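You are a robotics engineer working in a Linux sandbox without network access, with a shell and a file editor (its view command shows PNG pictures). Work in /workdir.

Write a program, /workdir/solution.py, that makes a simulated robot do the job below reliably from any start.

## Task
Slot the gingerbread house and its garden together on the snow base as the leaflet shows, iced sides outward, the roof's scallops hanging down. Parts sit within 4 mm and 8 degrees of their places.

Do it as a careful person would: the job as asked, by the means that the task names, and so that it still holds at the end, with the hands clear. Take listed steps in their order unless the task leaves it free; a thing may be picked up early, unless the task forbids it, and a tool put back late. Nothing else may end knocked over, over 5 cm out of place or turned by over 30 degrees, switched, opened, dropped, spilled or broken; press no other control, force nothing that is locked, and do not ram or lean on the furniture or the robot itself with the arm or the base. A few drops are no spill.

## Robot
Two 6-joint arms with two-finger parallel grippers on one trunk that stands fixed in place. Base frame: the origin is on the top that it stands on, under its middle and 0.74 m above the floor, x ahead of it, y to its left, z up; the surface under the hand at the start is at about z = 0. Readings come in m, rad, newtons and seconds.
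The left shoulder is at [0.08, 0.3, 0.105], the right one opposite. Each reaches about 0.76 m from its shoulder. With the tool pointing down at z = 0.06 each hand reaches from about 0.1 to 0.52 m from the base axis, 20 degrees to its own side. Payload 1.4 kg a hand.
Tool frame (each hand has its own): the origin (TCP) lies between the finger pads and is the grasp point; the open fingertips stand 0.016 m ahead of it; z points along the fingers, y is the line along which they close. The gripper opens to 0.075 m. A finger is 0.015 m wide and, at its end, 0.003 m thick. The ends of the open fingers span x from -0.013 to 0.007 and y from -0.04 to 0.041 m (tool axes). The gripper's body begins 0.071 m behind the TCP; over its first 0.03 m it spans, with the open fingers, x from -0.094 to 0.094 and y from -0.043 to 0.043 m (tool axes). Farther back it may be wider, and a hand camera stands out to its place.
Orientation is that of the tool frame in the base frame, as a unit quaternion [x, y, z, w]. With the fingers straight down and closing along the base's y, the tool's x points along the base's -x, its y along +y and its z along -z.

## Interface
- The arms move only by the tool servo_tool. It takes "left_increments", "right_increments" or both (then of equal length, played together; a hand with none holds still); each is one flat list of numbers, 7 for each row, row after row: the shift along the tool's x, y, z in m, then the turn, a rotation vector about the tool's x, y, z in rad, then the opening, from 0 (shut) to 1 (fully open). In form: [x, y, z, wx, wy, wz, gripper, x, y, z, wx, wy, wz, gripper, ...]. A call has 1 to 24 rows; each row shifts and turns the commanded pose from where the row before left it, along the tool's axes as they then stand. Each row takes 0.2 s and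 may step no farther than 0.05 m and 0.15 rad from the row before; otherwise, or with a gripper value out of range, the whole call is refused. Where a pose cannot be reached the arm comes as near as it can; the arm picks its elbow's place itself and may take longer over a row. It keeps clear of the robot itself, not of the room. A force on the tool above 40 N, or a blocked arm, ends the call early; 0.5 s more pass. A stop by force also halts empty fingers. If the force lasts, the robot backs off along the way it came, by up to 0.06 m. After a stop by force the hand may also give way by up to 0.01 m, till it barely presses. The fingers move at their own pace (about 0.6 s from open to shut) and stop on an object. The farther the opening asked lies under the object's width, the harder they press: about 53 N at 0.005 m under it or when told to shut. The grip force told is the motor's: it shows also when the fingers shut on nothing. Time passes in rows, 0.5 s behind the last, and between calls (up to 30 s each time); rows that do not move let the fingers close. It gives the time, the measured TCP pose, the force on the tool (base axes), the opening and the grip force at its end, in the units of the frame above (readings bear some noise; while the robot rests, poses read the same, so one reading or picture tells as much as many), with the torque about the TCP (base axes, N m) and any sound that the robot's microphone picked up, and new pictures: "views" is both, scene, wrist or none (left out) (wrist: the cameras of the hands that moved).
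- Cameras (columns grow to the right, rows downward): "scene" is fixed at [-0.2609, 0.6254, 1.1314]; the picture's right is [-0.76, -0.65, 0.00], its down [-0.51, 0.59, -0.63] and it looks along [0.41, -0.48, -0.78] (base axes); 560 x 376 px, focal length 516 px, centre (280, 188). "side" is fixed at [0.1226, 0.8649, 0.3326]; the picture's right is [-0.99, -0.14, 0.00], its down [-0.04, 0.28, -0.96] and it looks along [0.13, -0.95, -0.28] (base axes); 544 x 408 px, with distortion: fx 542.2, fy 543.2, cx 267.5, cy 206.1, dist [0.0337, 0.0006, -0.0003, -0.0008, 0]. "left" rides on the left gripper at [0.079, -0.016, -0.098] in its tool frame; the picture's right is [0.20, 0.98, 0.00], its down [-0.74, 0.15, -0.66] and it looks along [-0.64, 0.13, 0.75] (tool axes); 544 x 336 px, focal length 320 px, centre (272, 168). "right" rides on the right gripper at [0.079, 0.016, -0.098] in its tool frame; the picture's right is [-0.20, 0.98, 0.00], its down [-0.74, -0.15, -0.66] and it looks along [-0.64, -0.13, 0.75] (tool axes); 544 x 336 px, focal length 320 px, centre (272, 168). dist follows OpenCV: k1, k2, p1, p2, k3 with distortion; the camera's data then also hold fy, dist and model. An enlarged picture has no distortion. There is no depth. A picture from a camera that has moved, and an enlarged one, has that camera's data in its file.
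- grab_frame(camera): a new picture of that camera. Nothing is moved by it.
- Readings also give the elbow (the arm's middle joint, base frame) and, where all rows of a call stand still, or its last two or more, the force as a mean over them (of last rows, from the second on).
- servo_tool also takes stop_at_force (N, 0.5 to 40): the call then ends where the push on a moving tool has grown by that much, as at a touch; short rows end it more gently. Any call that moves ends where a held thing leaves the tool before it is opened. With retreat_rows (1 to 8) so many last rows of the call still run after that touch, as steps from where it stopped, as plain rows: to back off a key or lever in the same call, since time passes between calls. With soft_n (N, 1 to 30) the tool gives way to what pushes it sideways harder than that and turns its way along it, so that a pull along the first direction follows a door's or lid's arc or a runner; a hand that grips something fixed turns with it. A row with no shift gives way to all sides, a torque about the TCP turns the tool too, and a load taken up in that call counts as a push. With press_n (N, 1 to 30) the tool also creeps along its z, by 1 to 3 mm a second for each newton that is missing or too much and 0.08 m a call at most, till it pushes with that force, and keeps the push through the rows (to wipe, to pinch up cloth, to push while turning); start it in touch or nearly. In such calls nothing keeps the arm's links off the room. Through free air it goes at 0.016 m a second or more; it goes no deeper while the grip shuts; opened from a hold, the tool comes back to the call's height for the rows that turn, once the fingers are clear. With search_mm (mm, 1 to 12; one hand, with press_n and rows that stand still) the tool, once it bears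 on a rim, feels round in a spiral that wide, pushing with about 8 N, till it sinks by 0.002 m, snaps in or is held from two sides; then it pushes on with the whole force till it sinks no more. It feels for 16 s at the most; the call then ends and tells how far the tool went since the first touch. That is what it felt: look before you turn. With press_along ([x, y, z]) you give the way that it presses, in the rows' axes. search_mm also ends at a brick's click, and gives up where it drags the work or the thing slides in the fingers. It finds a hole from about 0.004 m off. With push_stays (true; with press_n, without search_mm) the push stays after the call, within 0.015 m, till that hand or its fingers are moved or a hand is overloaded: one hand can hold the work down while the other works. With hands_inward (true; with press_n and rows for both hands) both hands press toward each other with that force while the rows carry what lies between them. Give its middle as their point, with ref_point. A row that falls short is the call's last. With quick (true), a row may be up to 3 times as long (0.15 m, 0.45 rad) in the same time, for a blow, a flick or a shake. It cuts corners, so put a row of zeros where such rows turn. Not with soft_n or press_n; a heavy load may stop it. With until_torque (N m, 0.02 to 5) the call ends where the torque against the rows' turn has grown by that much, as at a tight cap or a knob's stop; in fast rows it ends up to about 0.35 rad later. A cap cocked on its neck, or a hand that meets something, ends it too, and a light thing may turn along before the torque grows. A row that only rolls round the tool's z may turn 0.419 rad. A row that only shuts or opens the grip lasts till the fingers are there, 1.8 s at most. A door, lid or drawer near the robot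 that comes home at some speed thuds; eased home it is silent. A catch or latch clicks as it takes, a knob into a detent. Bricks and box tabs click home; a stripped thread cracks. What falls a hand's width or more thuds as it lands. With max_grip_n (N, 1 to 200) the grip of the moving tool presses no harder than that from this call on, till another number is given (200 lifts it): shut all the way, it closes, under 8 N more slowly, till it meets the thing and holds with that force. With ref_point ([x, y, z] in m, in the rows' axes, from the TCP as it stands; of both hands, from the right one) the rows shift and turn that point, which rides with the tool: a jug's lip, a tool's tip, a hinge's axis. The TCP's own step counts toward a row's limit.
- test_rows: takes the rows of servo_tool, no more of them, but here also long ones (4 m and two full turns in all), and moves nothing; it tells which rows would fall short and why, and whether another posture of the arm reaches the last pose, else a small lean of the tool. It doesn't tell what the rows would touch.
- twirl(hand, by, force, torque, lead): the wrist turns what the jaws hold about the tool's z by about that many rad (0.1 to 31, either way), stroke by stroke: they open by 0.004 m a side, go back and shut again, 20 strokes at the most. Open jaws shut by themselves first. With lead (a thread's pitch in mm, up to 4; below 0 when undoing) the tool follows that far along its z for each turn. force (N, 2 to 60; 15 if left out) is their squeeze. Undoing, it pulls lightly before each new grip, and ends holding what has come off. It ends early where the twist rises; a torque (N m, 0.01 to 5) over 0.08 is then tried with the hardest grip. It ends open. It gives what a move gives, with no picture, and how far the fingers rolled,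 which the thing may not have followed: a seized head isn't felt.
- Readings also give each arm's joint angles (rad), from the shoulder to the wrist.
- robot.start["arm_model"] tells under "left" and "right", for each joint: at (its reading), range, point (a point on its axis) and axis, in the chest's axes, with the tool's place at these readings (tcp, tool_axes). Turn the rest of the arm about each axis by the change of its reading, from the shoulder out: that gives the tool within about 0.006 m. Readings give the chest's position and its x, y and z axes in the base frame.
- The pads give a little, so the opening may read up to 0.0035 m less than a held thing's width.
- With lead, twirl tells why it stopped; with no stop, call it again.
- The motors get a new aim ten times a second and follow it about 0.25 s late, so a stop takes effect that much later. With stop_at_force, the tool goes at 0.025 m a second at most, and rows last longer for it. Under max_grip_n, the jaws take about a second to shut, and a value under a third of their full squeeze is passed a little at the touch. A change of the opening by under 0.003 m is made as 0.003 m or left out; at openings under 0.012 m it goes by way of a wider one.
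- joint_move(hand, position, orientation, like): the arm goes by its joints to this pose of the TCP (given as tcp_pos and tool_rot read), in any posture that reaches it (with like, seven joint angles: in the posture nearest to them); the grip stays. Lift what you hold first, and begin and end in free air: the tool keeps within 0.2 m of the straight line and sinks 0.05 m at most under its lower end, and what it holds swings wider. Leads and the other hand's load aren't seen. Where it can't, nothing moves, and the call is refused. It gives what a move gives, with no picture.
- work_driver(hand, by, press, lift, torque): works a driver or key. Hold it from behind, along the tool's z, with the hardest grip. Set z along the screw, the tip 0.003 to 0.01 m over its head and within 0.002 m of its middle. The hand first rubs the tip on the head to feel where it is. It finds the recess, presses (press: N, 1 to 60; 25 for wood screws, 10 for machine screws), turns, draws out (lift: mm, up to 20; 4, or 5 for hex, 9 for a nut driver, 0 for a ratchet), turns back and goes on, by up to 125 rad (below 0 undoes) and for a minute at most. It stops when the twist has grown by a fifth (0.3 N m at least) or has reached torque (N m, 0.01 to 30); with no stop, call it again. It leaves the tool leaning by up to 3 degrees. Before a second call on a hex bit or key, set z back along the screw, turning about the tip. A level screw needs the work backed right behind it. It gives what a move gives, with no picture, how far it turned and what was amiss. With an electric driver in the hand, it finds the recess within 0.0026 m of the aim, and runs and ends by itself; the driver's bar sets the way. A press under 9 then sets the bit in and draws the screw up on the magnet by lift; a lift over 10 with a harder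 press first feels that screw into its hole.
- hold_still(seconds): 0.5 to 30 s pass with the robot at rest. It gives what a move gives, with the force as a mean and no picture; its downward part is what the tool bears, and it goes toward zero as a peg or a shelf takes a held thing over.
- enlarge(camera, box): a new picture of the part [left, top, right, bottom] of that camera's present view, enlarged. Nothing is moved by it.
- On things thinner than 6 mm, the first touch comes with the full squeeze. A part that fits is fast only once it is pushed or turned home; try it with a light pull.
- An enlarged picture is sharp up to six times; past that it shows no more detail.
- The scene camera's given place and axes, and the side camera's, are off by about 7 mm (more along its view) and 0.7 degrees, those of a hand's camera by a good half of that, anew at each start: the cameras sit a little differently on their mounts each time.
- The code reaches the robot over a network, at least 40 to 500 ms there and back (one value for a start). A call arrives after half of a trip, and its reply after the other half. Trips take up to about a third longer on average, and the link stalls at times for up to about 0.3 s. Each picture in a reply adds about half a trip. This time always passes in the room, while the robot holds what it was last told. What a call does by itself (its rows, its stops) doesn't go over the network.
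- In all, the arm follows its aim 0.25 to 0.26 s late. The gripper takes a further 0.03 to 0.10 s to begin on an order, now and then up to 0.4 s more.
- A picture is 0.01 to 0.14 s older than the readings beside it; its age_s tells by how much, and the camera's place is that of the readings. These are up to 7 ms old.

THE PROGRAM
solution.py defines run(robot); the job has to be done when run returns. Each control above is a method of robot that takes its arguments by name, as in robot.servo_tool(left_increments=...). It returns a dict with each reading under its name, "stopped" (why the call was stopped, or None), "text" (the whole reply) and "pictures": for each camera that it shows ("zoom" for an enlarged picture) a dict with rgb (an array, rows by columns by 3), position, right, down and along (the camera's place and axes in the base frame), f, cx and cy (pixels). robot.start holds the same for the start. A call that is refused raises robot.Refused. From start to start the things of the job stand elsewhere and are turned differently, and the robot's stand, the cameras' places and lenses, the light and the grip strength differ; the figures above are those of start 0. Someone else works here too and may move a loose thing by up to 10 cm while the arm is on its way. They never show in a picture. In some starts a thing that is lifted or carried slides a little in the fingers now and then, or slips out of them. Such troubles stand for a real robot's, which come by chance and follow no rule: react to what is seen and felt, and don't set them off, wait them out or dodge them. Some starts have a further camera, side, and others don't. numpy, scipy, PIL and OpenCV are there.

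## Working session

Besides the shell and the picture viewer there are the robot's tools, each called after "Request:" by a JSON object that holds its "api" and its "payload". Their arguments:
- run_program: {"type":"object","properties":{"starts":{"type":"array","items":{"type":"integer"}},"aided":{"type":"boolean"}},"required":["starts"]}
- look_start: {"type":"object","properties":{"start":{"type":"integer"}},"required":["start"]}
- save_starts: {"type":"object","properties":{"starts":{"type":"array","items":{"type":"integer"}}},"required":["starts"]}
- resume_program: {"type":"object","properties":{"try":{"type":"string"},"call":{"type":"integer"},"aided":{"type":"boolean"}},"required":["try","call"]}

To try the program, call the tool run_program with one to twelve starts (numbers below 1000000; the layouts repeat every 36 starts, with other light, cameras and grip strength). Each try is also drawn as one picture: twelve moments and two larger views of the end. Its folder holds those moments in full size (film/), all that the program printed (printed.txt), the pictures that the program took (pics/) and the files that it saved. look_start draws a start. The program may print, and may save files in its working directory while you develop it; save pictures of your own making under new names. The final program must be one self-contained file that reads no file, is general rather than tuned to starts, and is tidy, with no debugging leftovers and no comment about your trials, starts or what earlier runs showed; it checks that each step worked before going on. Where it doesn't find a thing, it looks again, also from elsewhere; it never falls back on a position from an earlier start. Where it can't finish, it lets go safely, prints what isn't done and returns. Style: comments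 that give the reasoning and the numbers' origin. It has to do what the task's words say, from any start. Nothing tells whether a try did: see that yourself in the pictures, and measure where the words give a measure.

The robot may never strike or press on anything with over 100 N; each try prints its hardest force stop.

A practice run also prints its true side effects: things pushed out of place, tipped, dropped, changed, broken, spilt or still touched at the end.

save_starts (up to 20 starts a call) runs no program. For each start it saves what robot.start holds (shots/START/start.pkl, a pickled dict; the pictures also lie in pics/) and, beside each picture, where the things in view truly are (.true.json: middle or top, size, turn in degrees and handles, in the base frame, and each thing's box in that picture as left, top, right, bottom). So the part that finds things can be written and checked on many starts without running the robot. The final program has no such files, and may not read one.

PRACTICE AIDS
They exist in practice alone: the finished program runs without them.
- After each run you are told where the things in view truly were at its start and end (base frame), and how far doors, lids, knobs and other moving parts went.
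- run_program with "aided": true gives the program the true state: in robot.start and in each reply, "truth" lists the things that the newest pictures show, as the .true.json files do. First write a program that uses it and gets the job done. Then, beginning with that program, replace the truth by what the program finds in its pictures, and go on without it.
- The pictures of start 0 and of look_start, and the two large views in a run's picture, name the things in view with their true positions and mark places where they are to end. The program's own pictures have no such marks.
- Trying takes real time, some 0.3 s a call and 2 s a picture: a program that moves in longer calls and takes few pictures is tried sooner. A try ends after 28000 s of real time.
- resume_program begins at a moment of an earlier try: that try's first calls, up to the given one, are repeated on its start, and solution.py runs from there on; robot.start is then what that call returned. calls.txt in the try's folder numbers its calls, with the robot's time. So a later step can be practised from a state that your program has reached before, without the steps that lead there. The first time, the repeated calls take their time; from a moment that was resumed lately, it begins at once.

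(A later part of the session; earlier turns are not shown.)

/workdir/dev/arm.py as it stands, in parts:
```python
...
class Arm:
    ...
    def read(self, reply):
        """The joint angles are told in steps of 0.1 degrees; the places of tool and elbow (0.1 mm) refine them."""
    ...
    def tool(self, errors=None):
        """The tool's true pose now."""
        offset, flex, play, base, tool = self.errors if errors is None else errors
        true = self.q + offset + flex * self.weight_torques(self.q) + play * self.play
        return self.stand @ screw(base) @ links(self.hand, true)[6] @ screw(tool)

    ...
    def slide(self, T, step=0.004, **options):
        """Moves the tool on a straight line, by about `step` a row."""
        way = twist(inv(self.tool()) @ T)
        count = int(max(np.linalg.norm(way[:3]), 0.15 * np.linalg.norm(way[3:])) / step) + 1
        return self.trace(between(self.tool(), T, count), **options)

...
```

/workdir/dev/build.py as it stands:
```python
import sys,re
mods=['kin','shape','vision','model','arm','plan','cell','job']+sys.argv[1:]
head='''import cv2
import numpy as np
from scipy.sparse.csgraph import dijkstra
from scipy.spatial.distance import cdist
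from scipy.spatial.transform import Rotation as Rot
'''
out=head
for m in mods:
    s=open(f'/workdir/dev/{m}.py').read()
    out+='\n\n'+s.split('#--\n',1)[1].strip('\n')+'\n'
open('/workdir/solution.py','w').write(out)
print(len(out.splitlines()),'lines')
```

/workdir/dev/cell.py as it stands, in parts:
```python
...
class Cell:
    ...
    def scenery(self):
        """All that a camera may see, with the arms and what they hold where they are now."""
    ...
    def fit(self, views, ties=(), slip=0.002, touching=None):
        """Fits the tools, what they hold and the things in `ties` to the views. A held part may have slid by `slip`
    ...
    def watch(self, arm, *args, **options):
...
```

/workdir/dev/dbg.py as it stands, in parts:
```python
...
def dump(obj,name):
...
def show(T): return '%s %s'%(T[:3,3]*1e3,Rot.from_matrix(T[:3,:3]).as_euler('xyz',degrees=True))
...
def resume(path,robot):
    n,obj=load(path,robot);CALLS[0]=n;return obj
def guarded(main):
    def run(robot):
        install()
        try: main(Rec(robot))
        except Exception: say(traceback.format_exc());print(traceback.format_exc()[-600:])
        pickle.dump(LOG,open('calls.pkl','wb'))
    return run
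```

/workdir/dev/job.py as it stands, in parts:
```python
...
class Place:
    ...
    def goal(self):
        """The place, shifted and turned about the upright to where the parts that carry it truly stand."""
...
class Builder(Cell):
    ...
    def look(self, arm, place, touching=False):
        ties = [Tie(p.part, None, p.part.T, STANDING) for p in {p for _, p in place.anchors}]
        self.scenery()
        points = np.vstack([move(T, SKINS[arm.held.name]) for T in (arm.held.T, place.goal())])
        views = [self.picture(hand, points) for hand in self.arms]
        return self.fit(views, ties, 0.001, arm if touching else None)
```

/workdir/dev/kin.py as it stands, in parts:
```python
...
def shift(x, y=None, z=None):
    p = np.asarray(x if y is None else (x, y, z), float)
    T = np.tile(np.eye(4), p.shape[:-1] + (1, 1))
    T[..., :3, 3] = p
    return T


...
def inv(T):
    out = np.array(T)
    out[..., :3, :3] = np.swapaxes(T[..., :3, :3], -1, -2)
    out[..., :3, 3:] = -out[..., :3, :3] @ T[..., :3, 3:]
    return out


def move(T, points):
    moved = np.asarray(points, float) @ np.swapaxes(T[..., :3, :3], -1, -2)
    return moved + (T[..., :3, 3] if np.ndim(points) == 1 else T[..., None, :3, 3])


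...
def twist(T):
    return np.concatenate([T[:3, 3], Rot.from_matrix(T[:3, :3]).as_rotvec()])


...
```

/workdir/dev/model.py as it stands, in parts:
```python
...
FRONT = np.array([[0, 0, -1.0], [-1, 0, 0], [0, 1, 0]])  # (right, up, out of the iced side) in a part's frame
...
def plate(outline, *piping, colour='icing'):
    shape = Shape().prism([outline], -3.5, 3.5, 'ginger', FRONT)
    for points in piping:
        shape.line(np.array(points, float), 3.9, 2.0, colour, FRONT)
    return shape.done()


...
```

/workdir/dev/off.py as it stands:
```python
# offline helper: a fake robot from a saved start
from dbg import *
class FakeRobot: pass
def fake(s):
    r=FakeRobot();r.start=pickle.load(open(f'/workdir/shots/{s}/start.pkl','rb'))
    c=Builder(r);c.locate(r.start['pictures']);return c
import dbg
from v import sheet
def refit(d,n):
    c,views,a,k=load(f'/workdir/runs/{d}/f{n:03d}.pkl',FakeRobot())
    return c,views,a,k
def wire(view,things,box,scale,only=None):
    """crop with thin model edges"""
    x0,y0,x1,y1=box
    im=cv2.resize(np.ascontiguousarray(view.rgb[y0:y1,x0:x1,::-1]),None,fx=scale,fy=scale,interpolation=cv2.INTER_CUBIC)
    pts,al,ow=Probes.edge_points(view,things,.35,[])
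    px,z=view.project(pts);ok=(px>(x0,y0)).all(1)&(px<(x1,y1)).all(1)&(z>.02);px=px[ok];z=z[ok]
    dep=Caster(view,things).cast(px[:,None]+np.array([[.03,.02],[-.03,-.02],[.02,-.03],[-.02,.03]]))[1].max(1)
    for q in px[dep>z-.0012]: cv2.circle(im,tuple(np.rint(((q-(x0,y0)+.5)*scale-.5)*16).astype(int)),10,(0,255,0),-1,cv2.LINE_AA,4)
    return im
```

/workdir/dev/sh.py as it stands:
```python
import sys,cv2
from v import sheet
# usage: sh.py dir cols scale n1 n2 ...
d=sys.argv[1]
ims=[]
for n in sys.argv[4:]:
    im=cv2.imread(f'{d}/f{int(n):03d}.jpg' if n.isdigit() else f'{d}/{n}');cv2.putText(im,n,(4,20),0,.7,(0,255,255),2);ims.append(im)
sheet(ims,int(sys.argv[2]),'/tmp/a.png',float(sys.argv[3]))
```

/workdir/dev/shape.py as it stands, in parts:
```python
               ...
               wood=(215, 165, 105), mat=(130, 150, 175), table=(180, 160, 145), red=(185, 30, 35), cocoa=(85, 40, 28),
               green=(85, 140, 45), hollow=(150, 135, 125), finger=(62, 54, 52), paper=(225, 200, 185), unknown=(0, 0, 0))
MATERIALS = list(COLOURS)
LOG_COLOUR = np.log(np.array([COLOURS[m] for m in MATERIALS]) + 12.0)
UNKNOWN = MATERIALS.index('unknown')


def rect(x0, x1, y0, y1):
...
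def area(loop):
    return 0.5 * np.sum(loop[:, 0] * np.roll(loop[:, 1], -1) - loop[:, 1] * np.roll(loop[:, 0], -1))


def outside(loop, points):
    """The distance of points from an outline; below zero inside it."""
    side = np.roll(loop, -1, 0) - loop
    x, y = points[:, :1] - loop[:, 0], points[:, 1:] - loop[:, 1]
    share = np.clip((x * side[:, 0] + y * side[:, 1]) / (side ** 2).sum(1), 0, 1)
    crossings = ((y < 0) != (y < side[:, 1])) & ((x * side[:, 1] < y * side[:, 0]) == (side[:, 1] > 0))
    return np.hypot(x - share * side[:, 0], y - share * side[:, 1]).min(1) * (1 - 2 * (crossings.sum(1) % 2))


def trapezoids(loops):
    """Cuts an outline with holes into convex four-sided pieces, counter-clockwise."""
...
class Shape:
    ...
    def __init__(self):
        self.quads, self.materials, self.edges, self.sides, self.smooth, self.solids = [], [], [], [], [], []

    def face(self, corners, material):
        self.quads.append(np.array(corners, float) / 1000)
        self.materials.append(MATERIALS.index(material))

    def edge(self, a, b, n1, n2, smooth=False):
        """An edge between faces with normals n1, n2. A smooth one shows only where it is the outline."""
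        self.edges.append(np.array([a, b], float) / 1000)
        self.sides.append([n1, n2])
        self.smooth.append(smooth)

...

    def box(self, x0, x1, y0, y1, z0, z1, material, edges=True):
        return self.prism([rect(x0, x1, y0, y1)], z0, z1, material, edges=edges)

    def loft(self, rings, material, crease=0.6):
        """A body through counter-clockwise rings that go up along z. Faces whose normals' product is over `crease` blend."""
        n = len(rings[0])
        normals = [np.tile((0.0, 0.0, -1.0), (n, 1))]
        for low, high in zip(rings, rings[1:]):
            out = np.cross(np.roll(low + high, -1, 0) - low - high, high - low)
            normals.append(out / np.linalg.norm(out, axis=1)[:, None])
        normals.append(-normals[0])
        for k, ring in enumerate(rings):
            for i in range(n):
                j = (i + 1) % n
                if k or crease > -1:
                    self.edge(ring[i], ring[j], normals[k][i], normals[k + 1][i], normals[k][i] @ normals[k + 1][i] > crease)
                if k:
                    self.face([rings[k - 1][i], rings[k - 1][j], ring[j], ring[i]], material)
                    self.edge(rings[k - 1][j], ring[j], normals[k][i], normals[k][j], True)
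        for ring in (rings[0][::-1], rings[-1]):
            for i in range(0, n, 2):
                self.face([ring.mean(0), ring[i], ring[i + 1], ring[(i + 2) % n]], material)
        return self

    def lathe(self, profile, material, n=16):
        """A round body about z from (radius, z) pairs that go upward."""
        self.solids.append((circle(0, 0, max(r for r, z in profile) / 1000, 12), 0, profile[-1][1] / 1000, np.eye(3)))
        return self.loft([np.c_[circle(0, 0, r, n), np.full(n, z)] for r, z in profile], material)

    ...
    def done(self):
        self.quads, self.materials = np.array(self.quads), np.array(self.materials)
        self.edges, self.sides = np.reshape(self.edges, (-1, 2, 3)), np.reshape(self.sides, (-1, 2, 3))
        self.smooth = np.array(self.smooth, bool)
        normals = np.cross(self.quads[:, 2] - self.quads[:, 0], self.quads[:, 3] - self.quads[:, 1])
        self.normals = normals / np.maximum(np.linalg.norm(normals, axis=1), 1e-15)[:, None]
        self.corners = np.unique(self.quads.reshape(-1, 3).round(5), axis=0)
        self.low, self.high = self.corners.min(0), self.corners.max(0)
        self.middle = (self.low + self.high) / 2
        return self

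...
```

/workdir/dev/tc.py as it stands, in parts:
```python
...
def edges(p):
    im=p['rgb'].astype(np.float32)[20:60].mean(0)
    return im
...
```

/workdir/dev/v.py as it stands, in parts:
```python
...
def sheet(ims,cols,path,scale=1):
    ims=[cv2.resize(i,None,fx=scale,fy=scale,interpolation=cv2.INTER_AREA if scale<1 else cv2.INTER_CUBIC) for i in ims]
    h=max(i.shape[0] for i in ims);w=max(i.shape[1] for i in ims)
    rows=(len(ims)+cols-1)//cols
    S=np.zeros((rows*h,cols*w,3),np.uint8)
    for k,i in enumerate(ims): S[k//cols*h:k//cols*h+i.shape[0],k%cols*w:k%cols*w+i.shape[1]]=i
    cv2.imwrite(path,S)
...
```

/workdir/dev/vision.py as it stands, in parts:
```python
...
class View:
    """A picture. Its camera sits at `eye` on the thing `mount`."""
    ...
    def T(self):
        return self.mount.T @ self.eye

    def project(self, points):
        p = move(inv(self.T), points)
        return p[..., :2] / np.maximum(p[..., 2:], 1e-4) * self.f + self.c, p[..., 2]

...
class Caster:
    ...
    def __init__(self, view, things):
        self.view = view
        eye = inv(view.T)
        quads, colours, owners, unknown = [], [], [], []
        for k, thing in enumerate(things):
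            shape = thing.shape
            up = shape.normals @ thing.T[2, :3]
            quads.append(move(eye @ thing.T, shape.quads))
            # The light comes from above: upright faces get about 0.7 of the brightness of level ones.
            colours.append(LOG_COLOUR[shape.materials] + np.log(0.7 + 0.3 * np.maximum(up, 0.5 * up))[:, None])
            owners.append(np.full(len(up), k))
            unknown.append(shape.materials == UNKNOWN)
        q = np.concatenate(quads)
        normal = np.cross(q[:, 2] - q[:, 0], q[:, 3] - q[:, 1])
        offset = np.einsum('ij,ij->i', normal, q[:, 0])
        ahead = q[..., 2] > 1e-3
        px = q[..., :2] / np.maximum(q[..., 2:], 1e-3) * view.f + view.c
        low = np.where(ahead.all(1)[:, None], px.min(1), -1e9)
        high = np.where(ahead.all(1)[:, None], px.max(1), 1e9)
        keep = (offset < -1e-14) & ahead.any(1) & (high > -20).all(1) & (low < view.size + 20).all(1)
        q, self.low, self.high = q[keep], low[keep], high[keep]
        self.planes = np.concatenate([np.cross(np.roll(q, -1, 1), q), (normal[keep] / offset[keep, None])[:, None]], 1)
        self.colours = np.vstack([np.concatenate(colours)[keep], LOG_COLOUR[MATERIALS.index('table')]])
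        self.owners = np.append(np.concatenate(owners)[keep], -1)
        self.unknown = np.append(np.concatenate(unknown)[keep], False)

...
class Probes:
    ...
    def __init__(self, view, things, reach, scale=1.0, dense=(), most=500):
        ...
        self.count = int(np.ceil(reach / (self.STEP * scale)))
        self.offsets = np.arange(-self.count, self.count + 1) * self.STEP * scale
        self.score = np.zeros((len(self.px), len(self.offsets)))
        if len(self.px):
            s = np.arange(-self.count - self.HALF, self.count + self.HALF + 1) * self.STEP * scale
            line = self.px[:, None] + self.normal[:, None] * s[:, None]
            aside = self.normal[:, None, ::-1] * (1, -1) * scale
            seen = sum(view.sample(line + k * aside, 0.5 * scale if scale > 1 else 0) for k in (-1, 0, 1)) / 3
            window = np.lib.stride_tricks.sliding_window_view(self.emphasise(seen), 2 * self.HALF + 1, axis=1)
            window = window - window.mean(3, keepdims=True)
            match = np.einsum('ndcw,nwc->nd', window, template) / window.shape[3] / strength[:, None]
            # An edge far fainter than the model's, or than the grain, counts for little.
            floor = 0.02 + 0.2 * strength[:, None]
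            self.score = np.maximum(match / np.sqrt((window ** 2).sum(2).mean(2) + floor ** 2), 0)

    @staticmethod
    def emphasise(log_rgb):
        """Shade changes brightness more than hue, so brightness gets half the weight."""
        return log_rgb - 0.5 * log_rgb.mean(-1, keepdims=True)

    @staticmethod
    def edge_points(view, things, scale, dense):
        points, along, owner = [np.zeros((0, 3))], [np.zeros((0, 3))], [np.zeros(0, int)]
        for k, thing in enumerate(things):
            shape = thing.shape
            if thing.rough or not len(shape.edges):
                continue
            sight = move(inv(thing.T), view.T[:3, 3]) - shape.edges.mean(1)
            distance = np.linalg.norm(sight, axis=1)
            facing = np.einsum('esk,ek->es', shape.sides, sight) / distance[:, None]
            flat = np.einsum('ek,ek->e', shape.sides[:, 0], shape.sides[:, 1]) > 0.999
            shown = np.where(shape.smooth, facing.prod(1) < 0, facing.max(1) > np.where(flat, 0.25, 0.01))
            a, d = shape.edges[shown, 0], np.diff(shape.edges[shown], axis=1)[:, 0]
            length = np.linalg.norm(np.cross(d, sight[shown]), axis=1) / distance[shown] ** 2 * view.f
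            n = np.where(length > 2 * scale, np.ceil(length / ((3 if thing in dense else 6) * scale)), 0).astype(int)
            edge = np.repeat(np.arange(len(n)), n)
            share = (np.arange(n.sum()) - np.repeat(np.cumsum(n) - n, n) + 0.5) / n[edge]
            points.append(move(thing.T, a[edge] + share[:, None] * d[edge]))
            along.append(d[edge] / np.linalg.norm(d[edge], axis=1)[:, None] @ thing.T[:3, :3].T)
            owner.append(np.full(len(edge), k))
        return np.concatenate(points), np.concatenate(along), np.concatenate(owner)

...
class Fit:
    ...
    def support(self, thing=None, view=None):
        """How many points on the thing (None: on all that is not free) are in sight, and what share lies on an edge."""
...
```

View /tmp/a.png

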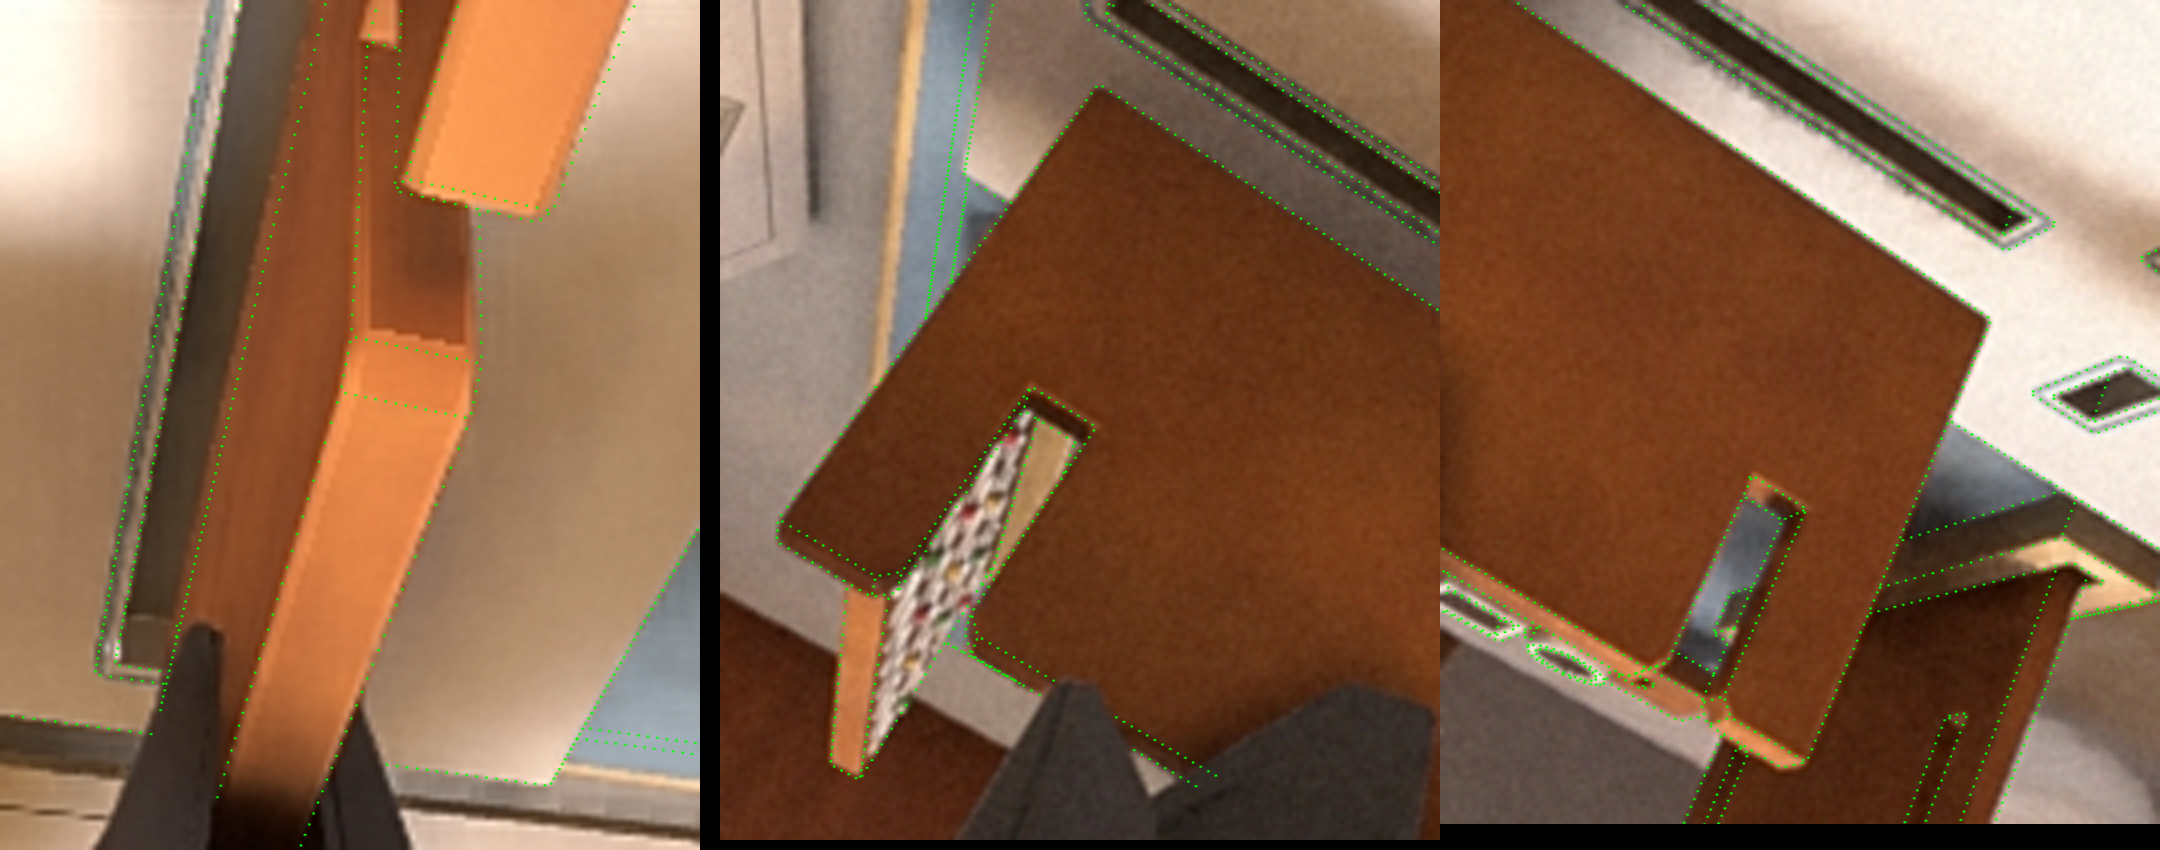

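```bash
cd /workdir/dev; cp vision.py old/vision_v1.py; python3 - <<'E'
s=open('vision.py').read()
a=s.index("            window = np.lib.stride_tricks");b=s.index("    @staticmethod\n    def emphasise")
s=s[:a]+'''            window = np.lib.stride_tricks.sliding_window_view(self.emphasise(seen), 2 * self.HALF + 1, axis=1)
            window = window - window.mean(3, keepdims=True)
            norms = [np.sqrt((part ** 2).sum(2).mean(1))[:, None] + 1e-9 for part in (template[..., :1], template[..., 1:])]
            products = np.einsum('ndcw,nwc->ndc', window, template) / window.shape[3]
            bright, hue = products[..., 0] / norms[0], products[..., 1:].sum(2) / norms[1]
            # A shadow may turn the step in brightness round. That is forgiven where the hue tells the sides apart; but
            # the hue's step has to be there. An edge far fainter than the model's, or than the grain, counts for little.
            forgiven = np.minimum(bright, 0) ** 2 * np.minimum(norms[1] / 0.15, 1)
            missing = np.maximum(0.6 * norms[1] - hue, 0) ** 2 * 2 + (0.02 + 0.2 * strength[:, None]) ** 2
            found = np.maximum(bright, 0) ** 2 + np.maximum(hue, 0) ** 2
            self.score = np.sqrt(found / ((window ** 2).sum(2).mean(2) - forgiven + missing))

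'''+s[b:]
s=s.replace('''        """Shade changes brightness more than hue, so brightness gets half the weight."""
        return log_rgb - 0.5 * log_rgb.mean(-1, keepdims=True)''','''        """Brightness and two axes of hue. Shade changes brightness more than hue, so brightness gets half the weight."""
        return log_rgb @ np.array([[0.29, 0.71, 0.41], [0.29, 0, -0.82], [0.29, -0.71, 0.41]])''')
open('vision.py','w').write(s)
s=open('shape.py').read()
s=s.replace("hollow=(150, 135, 125)","hollow=(120, 110, 100)")
open('shape.py','w').write(s)
E
cat > /tmp/t2.py <<'E'
import sys,time;sys.path.insert(0,'/workdir/dev')
from off import *
ims=[];seat=None
for n in (15,16,17,18):
    c,views,a,k=refit('031_start4',n);L=c.arms['left']
    if seat is None: s0=L.seat.copy()
    L.seat=s0.copy()
    f=c.fit(views,*a,**k);th=f.scenes[0][1];seat=L.seat
    print(n,show(L.held.T),f.support(L.held),[f.support(view=v) for v in views],twist(L.seat@inv(s0))*1e3)
    if n in(16,18): ims+=[wire(views[0],th,(220,0,360,170),4),wire(views[1],th,(100,10,280,236),3),wire(views[1],th,(280,110,460,336),3)]
sheet(ims,3,'/tmp/a.png')
E
python3 /tmp/t2.py
```

```text
15 [307.8 252.9  35.3] [ 1.1  0.6 -1.1] (157, 0.7452229299363057) [(465, 0.8473118279569892)] [ -0.9   0.3   1.2   3.  -16.    0.9]
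16 [391.8  75.4  38.9] [ -1.6   3.4 -89.9] (564, 0.7570921985815603) [(483, 0.9503105590062112), (470, 0.7063829787234043)] [  0.1   0.1  -0.  -20.1   1.7   6.5]
17 [393.9  69.3  27.2] [ -0.2  -2.3 -90. ] (617, 0.7893030794165316) [(479, 0.9144050104384134), (484, 0.6983471074380165)] [-0.1  0.1  0.2 31.5 -7.9 -9.1]
18 [394.   69.1  27.4] [ -0.2  -2.1 -90.1] (614, 0.7866449511400652) [(476, 0.9243697478991597), (482, 0.6950207468879668)] [ 0.1  0.  -0.1 25.4 -5.5 -7.6]
```

View /tmp/a.png

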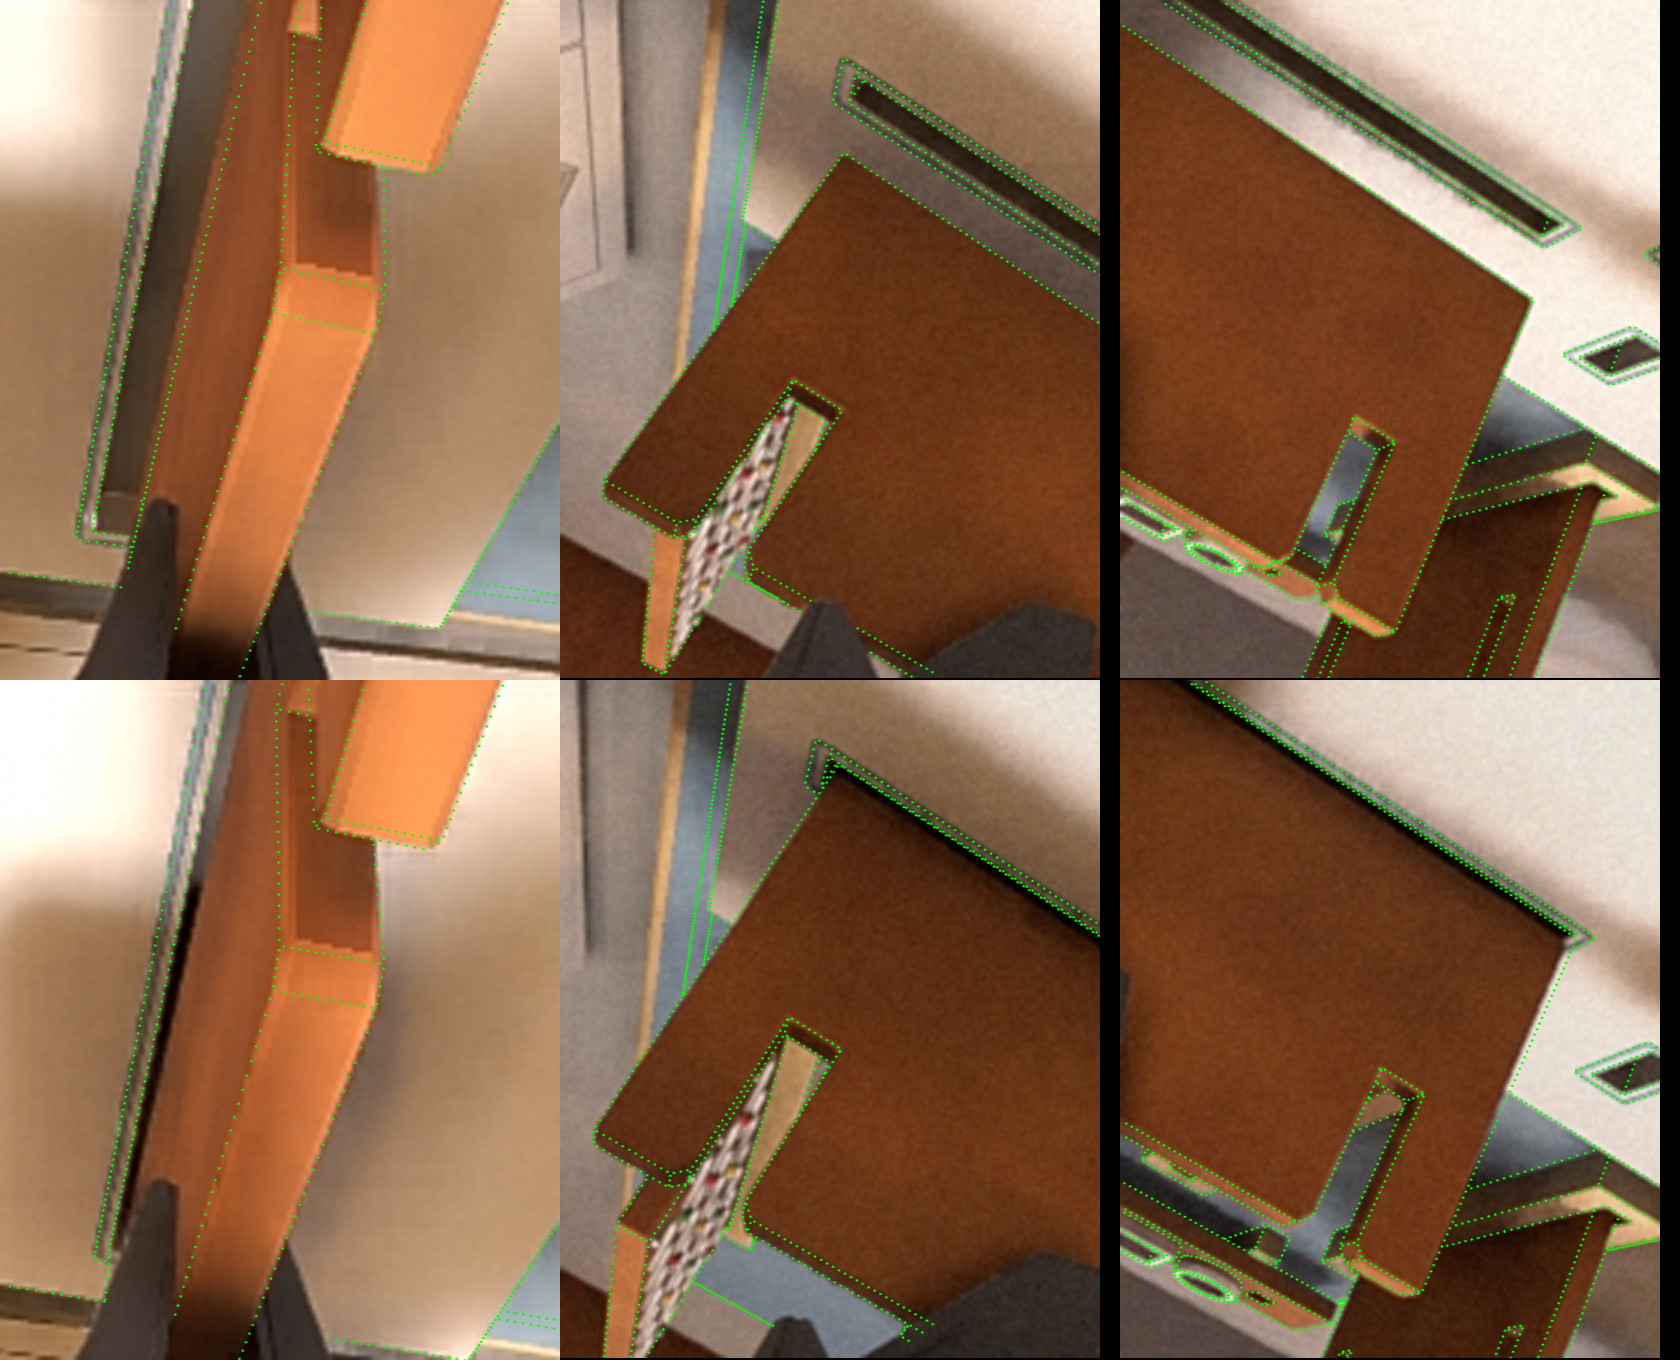

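```bash
cd /workdir/dev; cat > x.py <<'E'
from dbg import *
#--
def main(robot):
    b=resume('/workdir/runs/031_start4/c_b.pkl',robot);L,R=b.arms['left'],b.arms['right'];pl=b.places[0]
    L.slide(shift(0,0,.03)@pl.goal()@inv(L.seat));b.look(L,pl)
    out=[]
    def zoom(hand,p,tag):
        A=b.arms[hand];b.scenery();px=View(A.lens,A.body,A.eye).project(np.array(p))[0]
        c=np.clip(px-(45,28),0,(544-90,336-56)).astype(int).tolist()
        pic=robot.enlarge(camera=hand,box=[c[0],c[1],c[0]+90,c[1]+56])['pictures']['zoom'];cv2.imwrite(tag+'.png',pic['rgb'][:,:,::-1]);out.append((tag,hand,pic,A.tool(),A.eye,L.held.T.copy()))
    W=L.held.T
    zoom('left',move(W,(0,-.05,.068)),'z1');zoom('left',move(W,(0,0,0)),'z2')
    for k,p in enumerate([(0,-.065,.066),(0,-.052,.068),(0,-.068,.002),(0,.068,.002)]): zoom('right',move(W,p),'z%d'%(k+3))
    b.watch(R,move(W,[(0,-.07,0),(0,-.07,.07)]),np.array([[-1,-.5,.35]]),distance=(.15,.25));b.look(L,pl)
    for k,p in enumerate([(0,-.07,.066),(0,-.07,0),(0,-.07,-.02)]): zoom('right',move(L.held.T,p),'z%d'%(k+7))
    pickle.dump(out,open('z.pkl','wb'))
run=guarded(main)
E
python3 build.py dbg x
```

```text
1480 lines
```

Request:
{"api": "resume_program", "payload": {"try": "031_start4", "call": 53}}

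```text
start 4: the program ran to its end; ended at 101 s after 9 calls; force stops 0; side effects: gb wall1 is still touched; picture: runs/032_start4/film.png
truly, at the start (base frame, m): gingerbread side wall middle [0.24, 0.25, 0.047], turned -90.0 degrees; gingerbread side wall middle [0.31, 0.25, 0.047], turned -90.0 degrees; gingerbread door gable middle [0.4, -0.2, 0.071], turned -90.0 degrees; gingerbread window gable middle [0.475, -0.2, 0.071], turned -90.0 degrees; gingerbread roof panel middle [0.39, 0.25, 0.045], turned -90.0 degrees; gingerbread roof panel middle [0.465, 0.25, 0.045], turned -90.0 degrees; gingerbread ridge strip middle [0.3, 0.392, 0.026], turned -90.0 degrees; gingerbread chimney middle [0.276, -0.197, 0.027], turned 73.0 degrees; gumdrop middle [0.372, -0.219, 0.02], turned -154.0 degrees; peppermint stick middle [0.385, -0.345, 0.042], turned -90.0 degrees; gingerbread fence middle [0.24, -0.155, 0.03], turned -90.0 degrees; gumdrop middle [0.291, -0.29, 0.02], turned -116.0 degrees; peppermint stick middle [0.455, -0.345, 0.042], turned -90.0 degrees; gingerbread fence middle [0.24, -0.245, 0.03], turned -90.0 degrees; gingerbread fir tree middle [0.32, -0.155, 0.05], turned -90.0 degrees; gingerbread man middle [0.32, -0.24, 0.047], turned -90.0 degrees
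truly, at the end (base frame, m): gingerbread side wall middle [0.24, 0.25, 0.047], turned -90.0 degrees; gingerbread side wall middle [0.392, 0.072, 0.082], turned 180.0 degrees; gingerbread door gable middle [0.4, -0.2, 0.071], turned -90.0 degrees; gingerbread window gable middle [0.475, -0.2, 0.071], turned -90.0 degrees; gingerbread roof panel middle [0.39, 0.25, 0.045], turned -90.0 degrees; gingerbread roof panel middle [0.465, 0.25, 0.045], turned -90.0 degrees; gingerbread ridge strip middle [0.3, 0.392, 0.026], turned -90.0 degrees; gingerbread chimney middle [0.276, -0.197, 0.027], turned 73.0 degrees; gumdrop middle [0.372, -0.219, 0.02], turned -154.0 degrees; peppermint stick middle [0.385, -0.345, 0.042], turned -90.0 degrees; gingerbread fence middle [0.24, -0.155, 0.03], turned -90.0 degrees; gumdrop middle [0.291, -0.29, 0.02], turned -116.0 degrees; peppermint stick middle [0.455, -0.345, 0.042], turned -90.0 degrees; gingerbread fence middle [0.24, -0.245, 0.03], turned -90.0 degrees; gingerbread fir tree middle [0.32, -0.155, 0.05], turned -90.0 degrees; gingerbread man middle [0.32, -0.24, 0.047], turned -90.0 degrees
Traceback (most recent call last):
  File "solution.py", line 1460, in run
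    try: main(Rec(robot))
         ~~~~^^^^^^^^^^^^
  File "solution.py", line 1477, in main
    b.watch(R,move(W,[(0,-.07,0),(0,-.07,.07)]),np.array([[-1,-.5,.35]]),distance=(.15,.25));b.look(L,pl)
    ~~~~~~~^^^^^^^^^^^^^^^^^^^^^^^^^^^^^^^^^^^^^^^^^^^^^^^^^^^^^^^^^^^^^^^^^^^^^^^^^^^^^^^^^
  File "solution.py", line 1255, in watch
    raise Stopped('no view')
<run_path>.Stopped: no view
```

```bash
cd /workdir; head -3 runs/032_start4/log.txt; python3 dev/sh.py runs/032_start4 3 1 z1.png z2.png z3.png z4.png z5.png z6.png
```

```text
[56 106] fit 1 0.4s | left f320 482 0.95 d[ 0.5  1.  -1.3 -3.   1.2 -0.1] | right f508 470 0.70 d[-0.2 -0.6 -0.2  1.2 -0.3 -1.8]
      wall 539 0.73 at [391.9  73.4  46.9] [ -1.    2.8 -90.2] sd [0.3 0.1 0.2 1.8 3.9 2.2] seat d[  0.3   0.1  -0.6 -45.1   7.3  12.5]
[62 113] Traceback (most recent call last):
```

View /tmp/a.png

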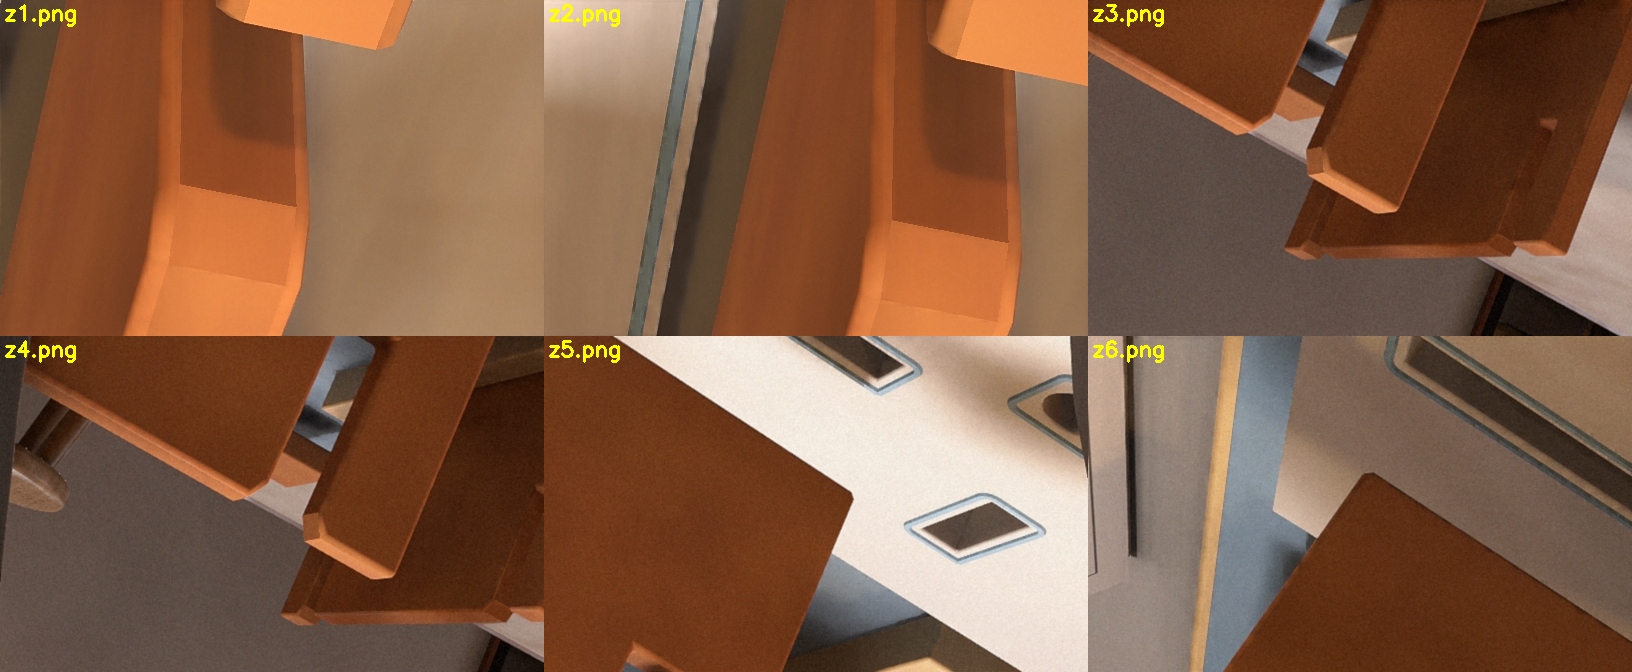

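```bash
cd /workdir/dev; ls old; cat old/cal1.py | head -80
```

```text
P.json
cal0.py
cal1.py
cal2.py
cal3.pkl
cal3.py
cal4.py
cal5.py
cam11.pkl
kin0.py
kin1.py
model0.py
vision_v1.py
x1.py
x2.py
from cal0 import *
from model0 import *
import json,os
if os.path.exists('P.json'): P.update(json.load(open('P.json')))
things=build(P)
o=loadfixed(things)
groups=[(vs[1:],vs[0].mount) for k,(vs,f) in o.items()]
log=pickle.load(open('../runs/006_start11/log.pkl','rb'))
fits=[]
for tag in['base1','base2','wall','wall2','roof','ridge','ridge2','ride','door','win','tree','fence','stick','lside']:
    ps=[l[2] for l in log if l[0]==tag]
    cam=Thing('cam',None,camera_pose(ps[0]));T0=cam.T.copy();vs=[View(p,cam) for p in ps]
    tie=[Tie(cam,None,T0,[.007,.007,.007,.04,.04,.04])]
    f=Fit([(vs[0],things)],[cam],tie).run(40)
    f=Fit([(v,things) for v in vs[1:]],[cam],tie).run(5);fits.append(f)
    print(tag,twist(inv(T0)@cam.T)*[1e3,1e3,1e3,57,57,57],f.support())
    if f.support()[1]>.3: groups.append((vs[1:],cam))
sheet([overlay(f,0,1) for f in fits[:12]],3,'/tmp/c.png')
keys=list(P)
for it in range(4):
    things=build(P);alt=[build({**P,k:P[k]+.01}) for k in keys]
    n=len(keys);H=np.eye(n+6*len(groups))*1e-6;H[:n,:n]=np.eye(n)/3**2;g=np.zeros(len(H))
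    for gi,(vs,cam) in enumerate(groups):
        for v in vs:
            p=Probes(v,things,8,1,(),1500)
            if not len(p.px): continue
            at,Jc=p.linearise([cam]);J=np.zeros((len(at),len(H)));J[:,n+6*gi:n+6*gi+6]=Jc
            for k in np.unique(p.owner):
                m=p.owner==k;E=things[k].shape.edges;a=E[:,0];d=E[:,1]-a
                s=np.clip(np.einsum('nek,ek->ne',p.local[m][:,None]-a,d)/(d*d).sum(1),0,1)
                e=np.linalg.norm(p.local[m][:,None]-a-s[...,None]*d,axis=2).argmin(1);s=s[np.arange(len(e)),e]
                for j in range(n):
                    E2=alt[j][k].shape.edges
                    if np.array_equal(E2,E): continue
                    q=E2[e,0]+s[:,None]*(E2[e,1]-E2[e,0])
                    J[m,j]=np.einsum('ij,ij->i',p.normal[m],v.project(move(things[k].T,q))[0]-p.px[m])/.01
            sp=[3,2,1.5,1][it]
            found,score=p.peaks(at,sp);w=score**6/(1+((found-at)/sp)**2)**2
            H+=J.T@(J*w[:,None]);g+=J.T@(w*(found-at))
    C=np.linalg.inv(H);d=C@g*1.3
    for j,k in enumerate(keys): P[k]+=d[j]
    for gi,(vs,cam) in enumerate(groups): cam.T=cam.T@screw(d[n+6*gi:n+6*gi+6])
print(' '.join(f'{k}={P[k]:.2f}'+(f'(±{np.sqrt(C[j,j]):.1f})' if C[j,j]>.15**2 else '') for j,k in enumerate(keys)))
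json.dump(P,open('P.json','w'))
```

```bash
cd /workdir/dev; python3 - <<'E'
s=open('shape.py').read()
a=s.index("    def edge(self");b=s.index("    def box(self")
s=s[:a]+'''    def edge(self, a, b, n1, n2, kind=SHARP):
        """An edge between faces with the normals n1 and n2."""
        self.edges.append(np.array([a, b], float) / 1000)
        self.sides.append([n1, n2])
        self.kinds.append(kind)

    def prism(self, loops, z0, z1, material, frame=np.eye(3), inside=None, edges=True, bevel=0.0):
        """The outline loops[0] less the holes loops[1:], from z0 to z1 along the frame's third axis."""
        loops = [np.array(loop, float) for loop in loops]
        loops = [loop if (area(loop) > 0) == (k == 0) else loop[::-1] for k, loop in enumerate(loops)]
        self.solids.append((loops[0] / 1000, z0 / 1000, z1 / 1000, frame))

        def lift(points, z):
            return np.c_[points, np.full(len(points), z)] @ frame.T
        for piece in trapezoids([inset(loop, bevel) for loop in loops]):
            self.face(lift(piece, z1), material)
            self.face(lift(piece[::-1], z0), material)
        for k, loop in enumerate(loops):
            out, up = lift(normals(loop), 0), frame[:, 2]
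            low, high = lift(loop, z0 + bevel), lift(loop, z1 - bevel)
            bottom, top = lift(inset(loop, bevel), z0), lift(inset(loop, bevel), z1)
            for i in range(len(loop)):
                j = (i + 1) % len(loop)
                for a, b in ((bottom, low), (low, high), (high, top)) if bevel else ((low, high),):
                    self.face([a[i], a[j], b[j], b[i]], inside if k and inside else material)
                if not edges:
                    continue
                self.edge(low[j], high[j], out[i], out[j], OUTLINE if out[i] @ out[j] > 0.8 else SHARP)
                for rim, cap, normal in ((low, bottom, -up), (high, top, up)):
                    self.edge((rim[i] + cap[i]) / 2, (rim[j] + cap[j]) / 2, normal, out[i], INNER if bevel else SHARP)
                    if bevel:
                        self.edge(rim[i], rim[j], out[i], (normal + out[i]) / 2 ** 0.5, OUTLINE)
                        self.edge(cap[i], cap[j], normal, (normal + out[i]) / 2 ** 0.5, OUTLINE)
        return self

'''+s[b:]
s=s.replace('''def outside(loop''','''def normals(loop):
    side = np.roll(loop, -1, 0) - loop
    return side[:, ::-1] * (1, -1) / np.linalg.norm(side, axis=1)[:, None]


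def inset(loop, distance):
    after = normals(loop)
    before = np.roll(after, 1, 0)
    return loop - distance * (before + after) / (1 + (before * after).sum(1))[:, None]


def outside(loop''')
s=s.replace('''UNKNOWN = MATERIALS.index('unknown')
''','''UNKNOWN = MATERIALS.index('unknown')
SHARP, OUTLINE, INNER = range(3)  # an edge shows while either of its two faces is in sight, just one, or both
''')
s=s.replace("self.sides, self.smooth, self.solids","self.sides, self.kinds, self.solids").replace("self.smooth = np.array(self.smooth, bool)","self.kinds = np.array(self.kinds, int)")
a=s.index("    def loft(self");b=s.index("    def lathe(self")
t=s[a:b].replace("normals[k][i] @ normals[k + 1][i] > crease)","\n                              OUTLINE if normals[k][i] @ normals[k + 1][i] > crease else SHARP)").replace(", \n",",\n").replace("normals[k][j], True)","normals[k][j], OUTLINE)").replace("normals[","outs[").replace("normals =","outs =").replace("normals.","outs.")
s=s[:a]+t+s[b:]
s=s.replace('''        normals = np.cross(self.quads[:, 2] - self.quads[:, 0], self.quads[:, 3] - self.quads[:, 1])
        self.normals = normals / np.maximum(np.linalg.norm(normals, axis=1), 1e-15)[:, None]''','''        out = np.cross(self.quads[:, 2] - self.quads[:, 0], self.quads[:, 3] - self.quads[:, 1])
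        self.normals = out / np.maximum(np.linalg.norm(out, axis=1), 1e-15)[:, None]''')
open('shape.py','w').write(s)
s=open('vision.py').read()
s=s.replace("shown = np.where(shape.smooth, facing.prod(1) < 0, facing.max(1) > np.where(flat, 0.25, 0.01))","shown = np.choose(shape.kinds, [facing.max(1) > np.where(flat, 0.25, 0.01), facing.prod(1) < 0, facing.min(1) > 0.2])")
s=s.replace("upright faces get about 0.7 of","upright faces get about 0.6 of").replace("np.log(0.7 + 0.3 * np.maximum(up, 0.5 * up))","np.log(0.6 + 0.4 * np.sqrt(np.maximum(up, 0)) + 0.15 * np.minimum(up, 0))")
a=s.index("            # A shadow may turn");b=s.index("    @staticmethod\n    def emphasise")
s=s[:a]+'''            # A shadow may turn the step in brightness round. That is forgiven where the hue tells the sides apart, but
            # then the hue's step has to be there. An edge far fainter than the model's, or than the grain, counts little.
            hued = np.minimum(norms[1] / 0.15, 1)
            energy = (window ** 2).sum(2).mean(2) - hued * np.minimum(bright, 0) ** 2 + (0.02 + 0.2 * strength[:, None]) ** 2
            self.score = np.hypot(np.maximum(bright, 0), np.maximum(hue, 0)) / np.sqrt(energy)
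            self.score *= 1 - 0.6 * hued * np.clip(1 - 2 * hue / norms[1], 0, 1)

'''+s[b:]
open('vision.py','w').write(s)
s=open('model.py').read()
s=s.replace("-3.5, 3.5, 'ginger', FRONT)","-3.5, 3.5, 'ginger', FRONT, bevel=0.8)")
open('model.py','w').write(s)
E
python3 /tmp/t2.py
```

```text
15 [308.1 250.8  36.1] [ 0.4  0.6 -0.9] (111, 0.6936936936936937) [(468, 0.8076923076923077)] [ 0.1  0.  -0.5  1.9 -1.7 -1.5]
16 [391.7  74.   39.1] [ -1.6   2.2 -89.9] (497, 0.8008048289738431) [(481, 0.9501039501039501), (472, 0.701271186440678)] [ 0.1  0.  -0.4 -0.   1.7  1. ]
17 [393.8  69.1  27.2] [ -0.2  -2.8 -90. ] (578, 0.7923875432525952) [(477, 0.9077568134171907), (481, 0.7006237006237006)] [ -0.    0.3   0.2  38.   -7.2 -12.3]
18 [393.9  68.9  27.4] [ -0.3  -2.6 -89.9] (575, 0.8069565217391305) [(475, 0.9242105263157895), (481, 0.6943866943866944)] [  0.2   0.3  -0.1  32.8  -4.5 -12.8]
```

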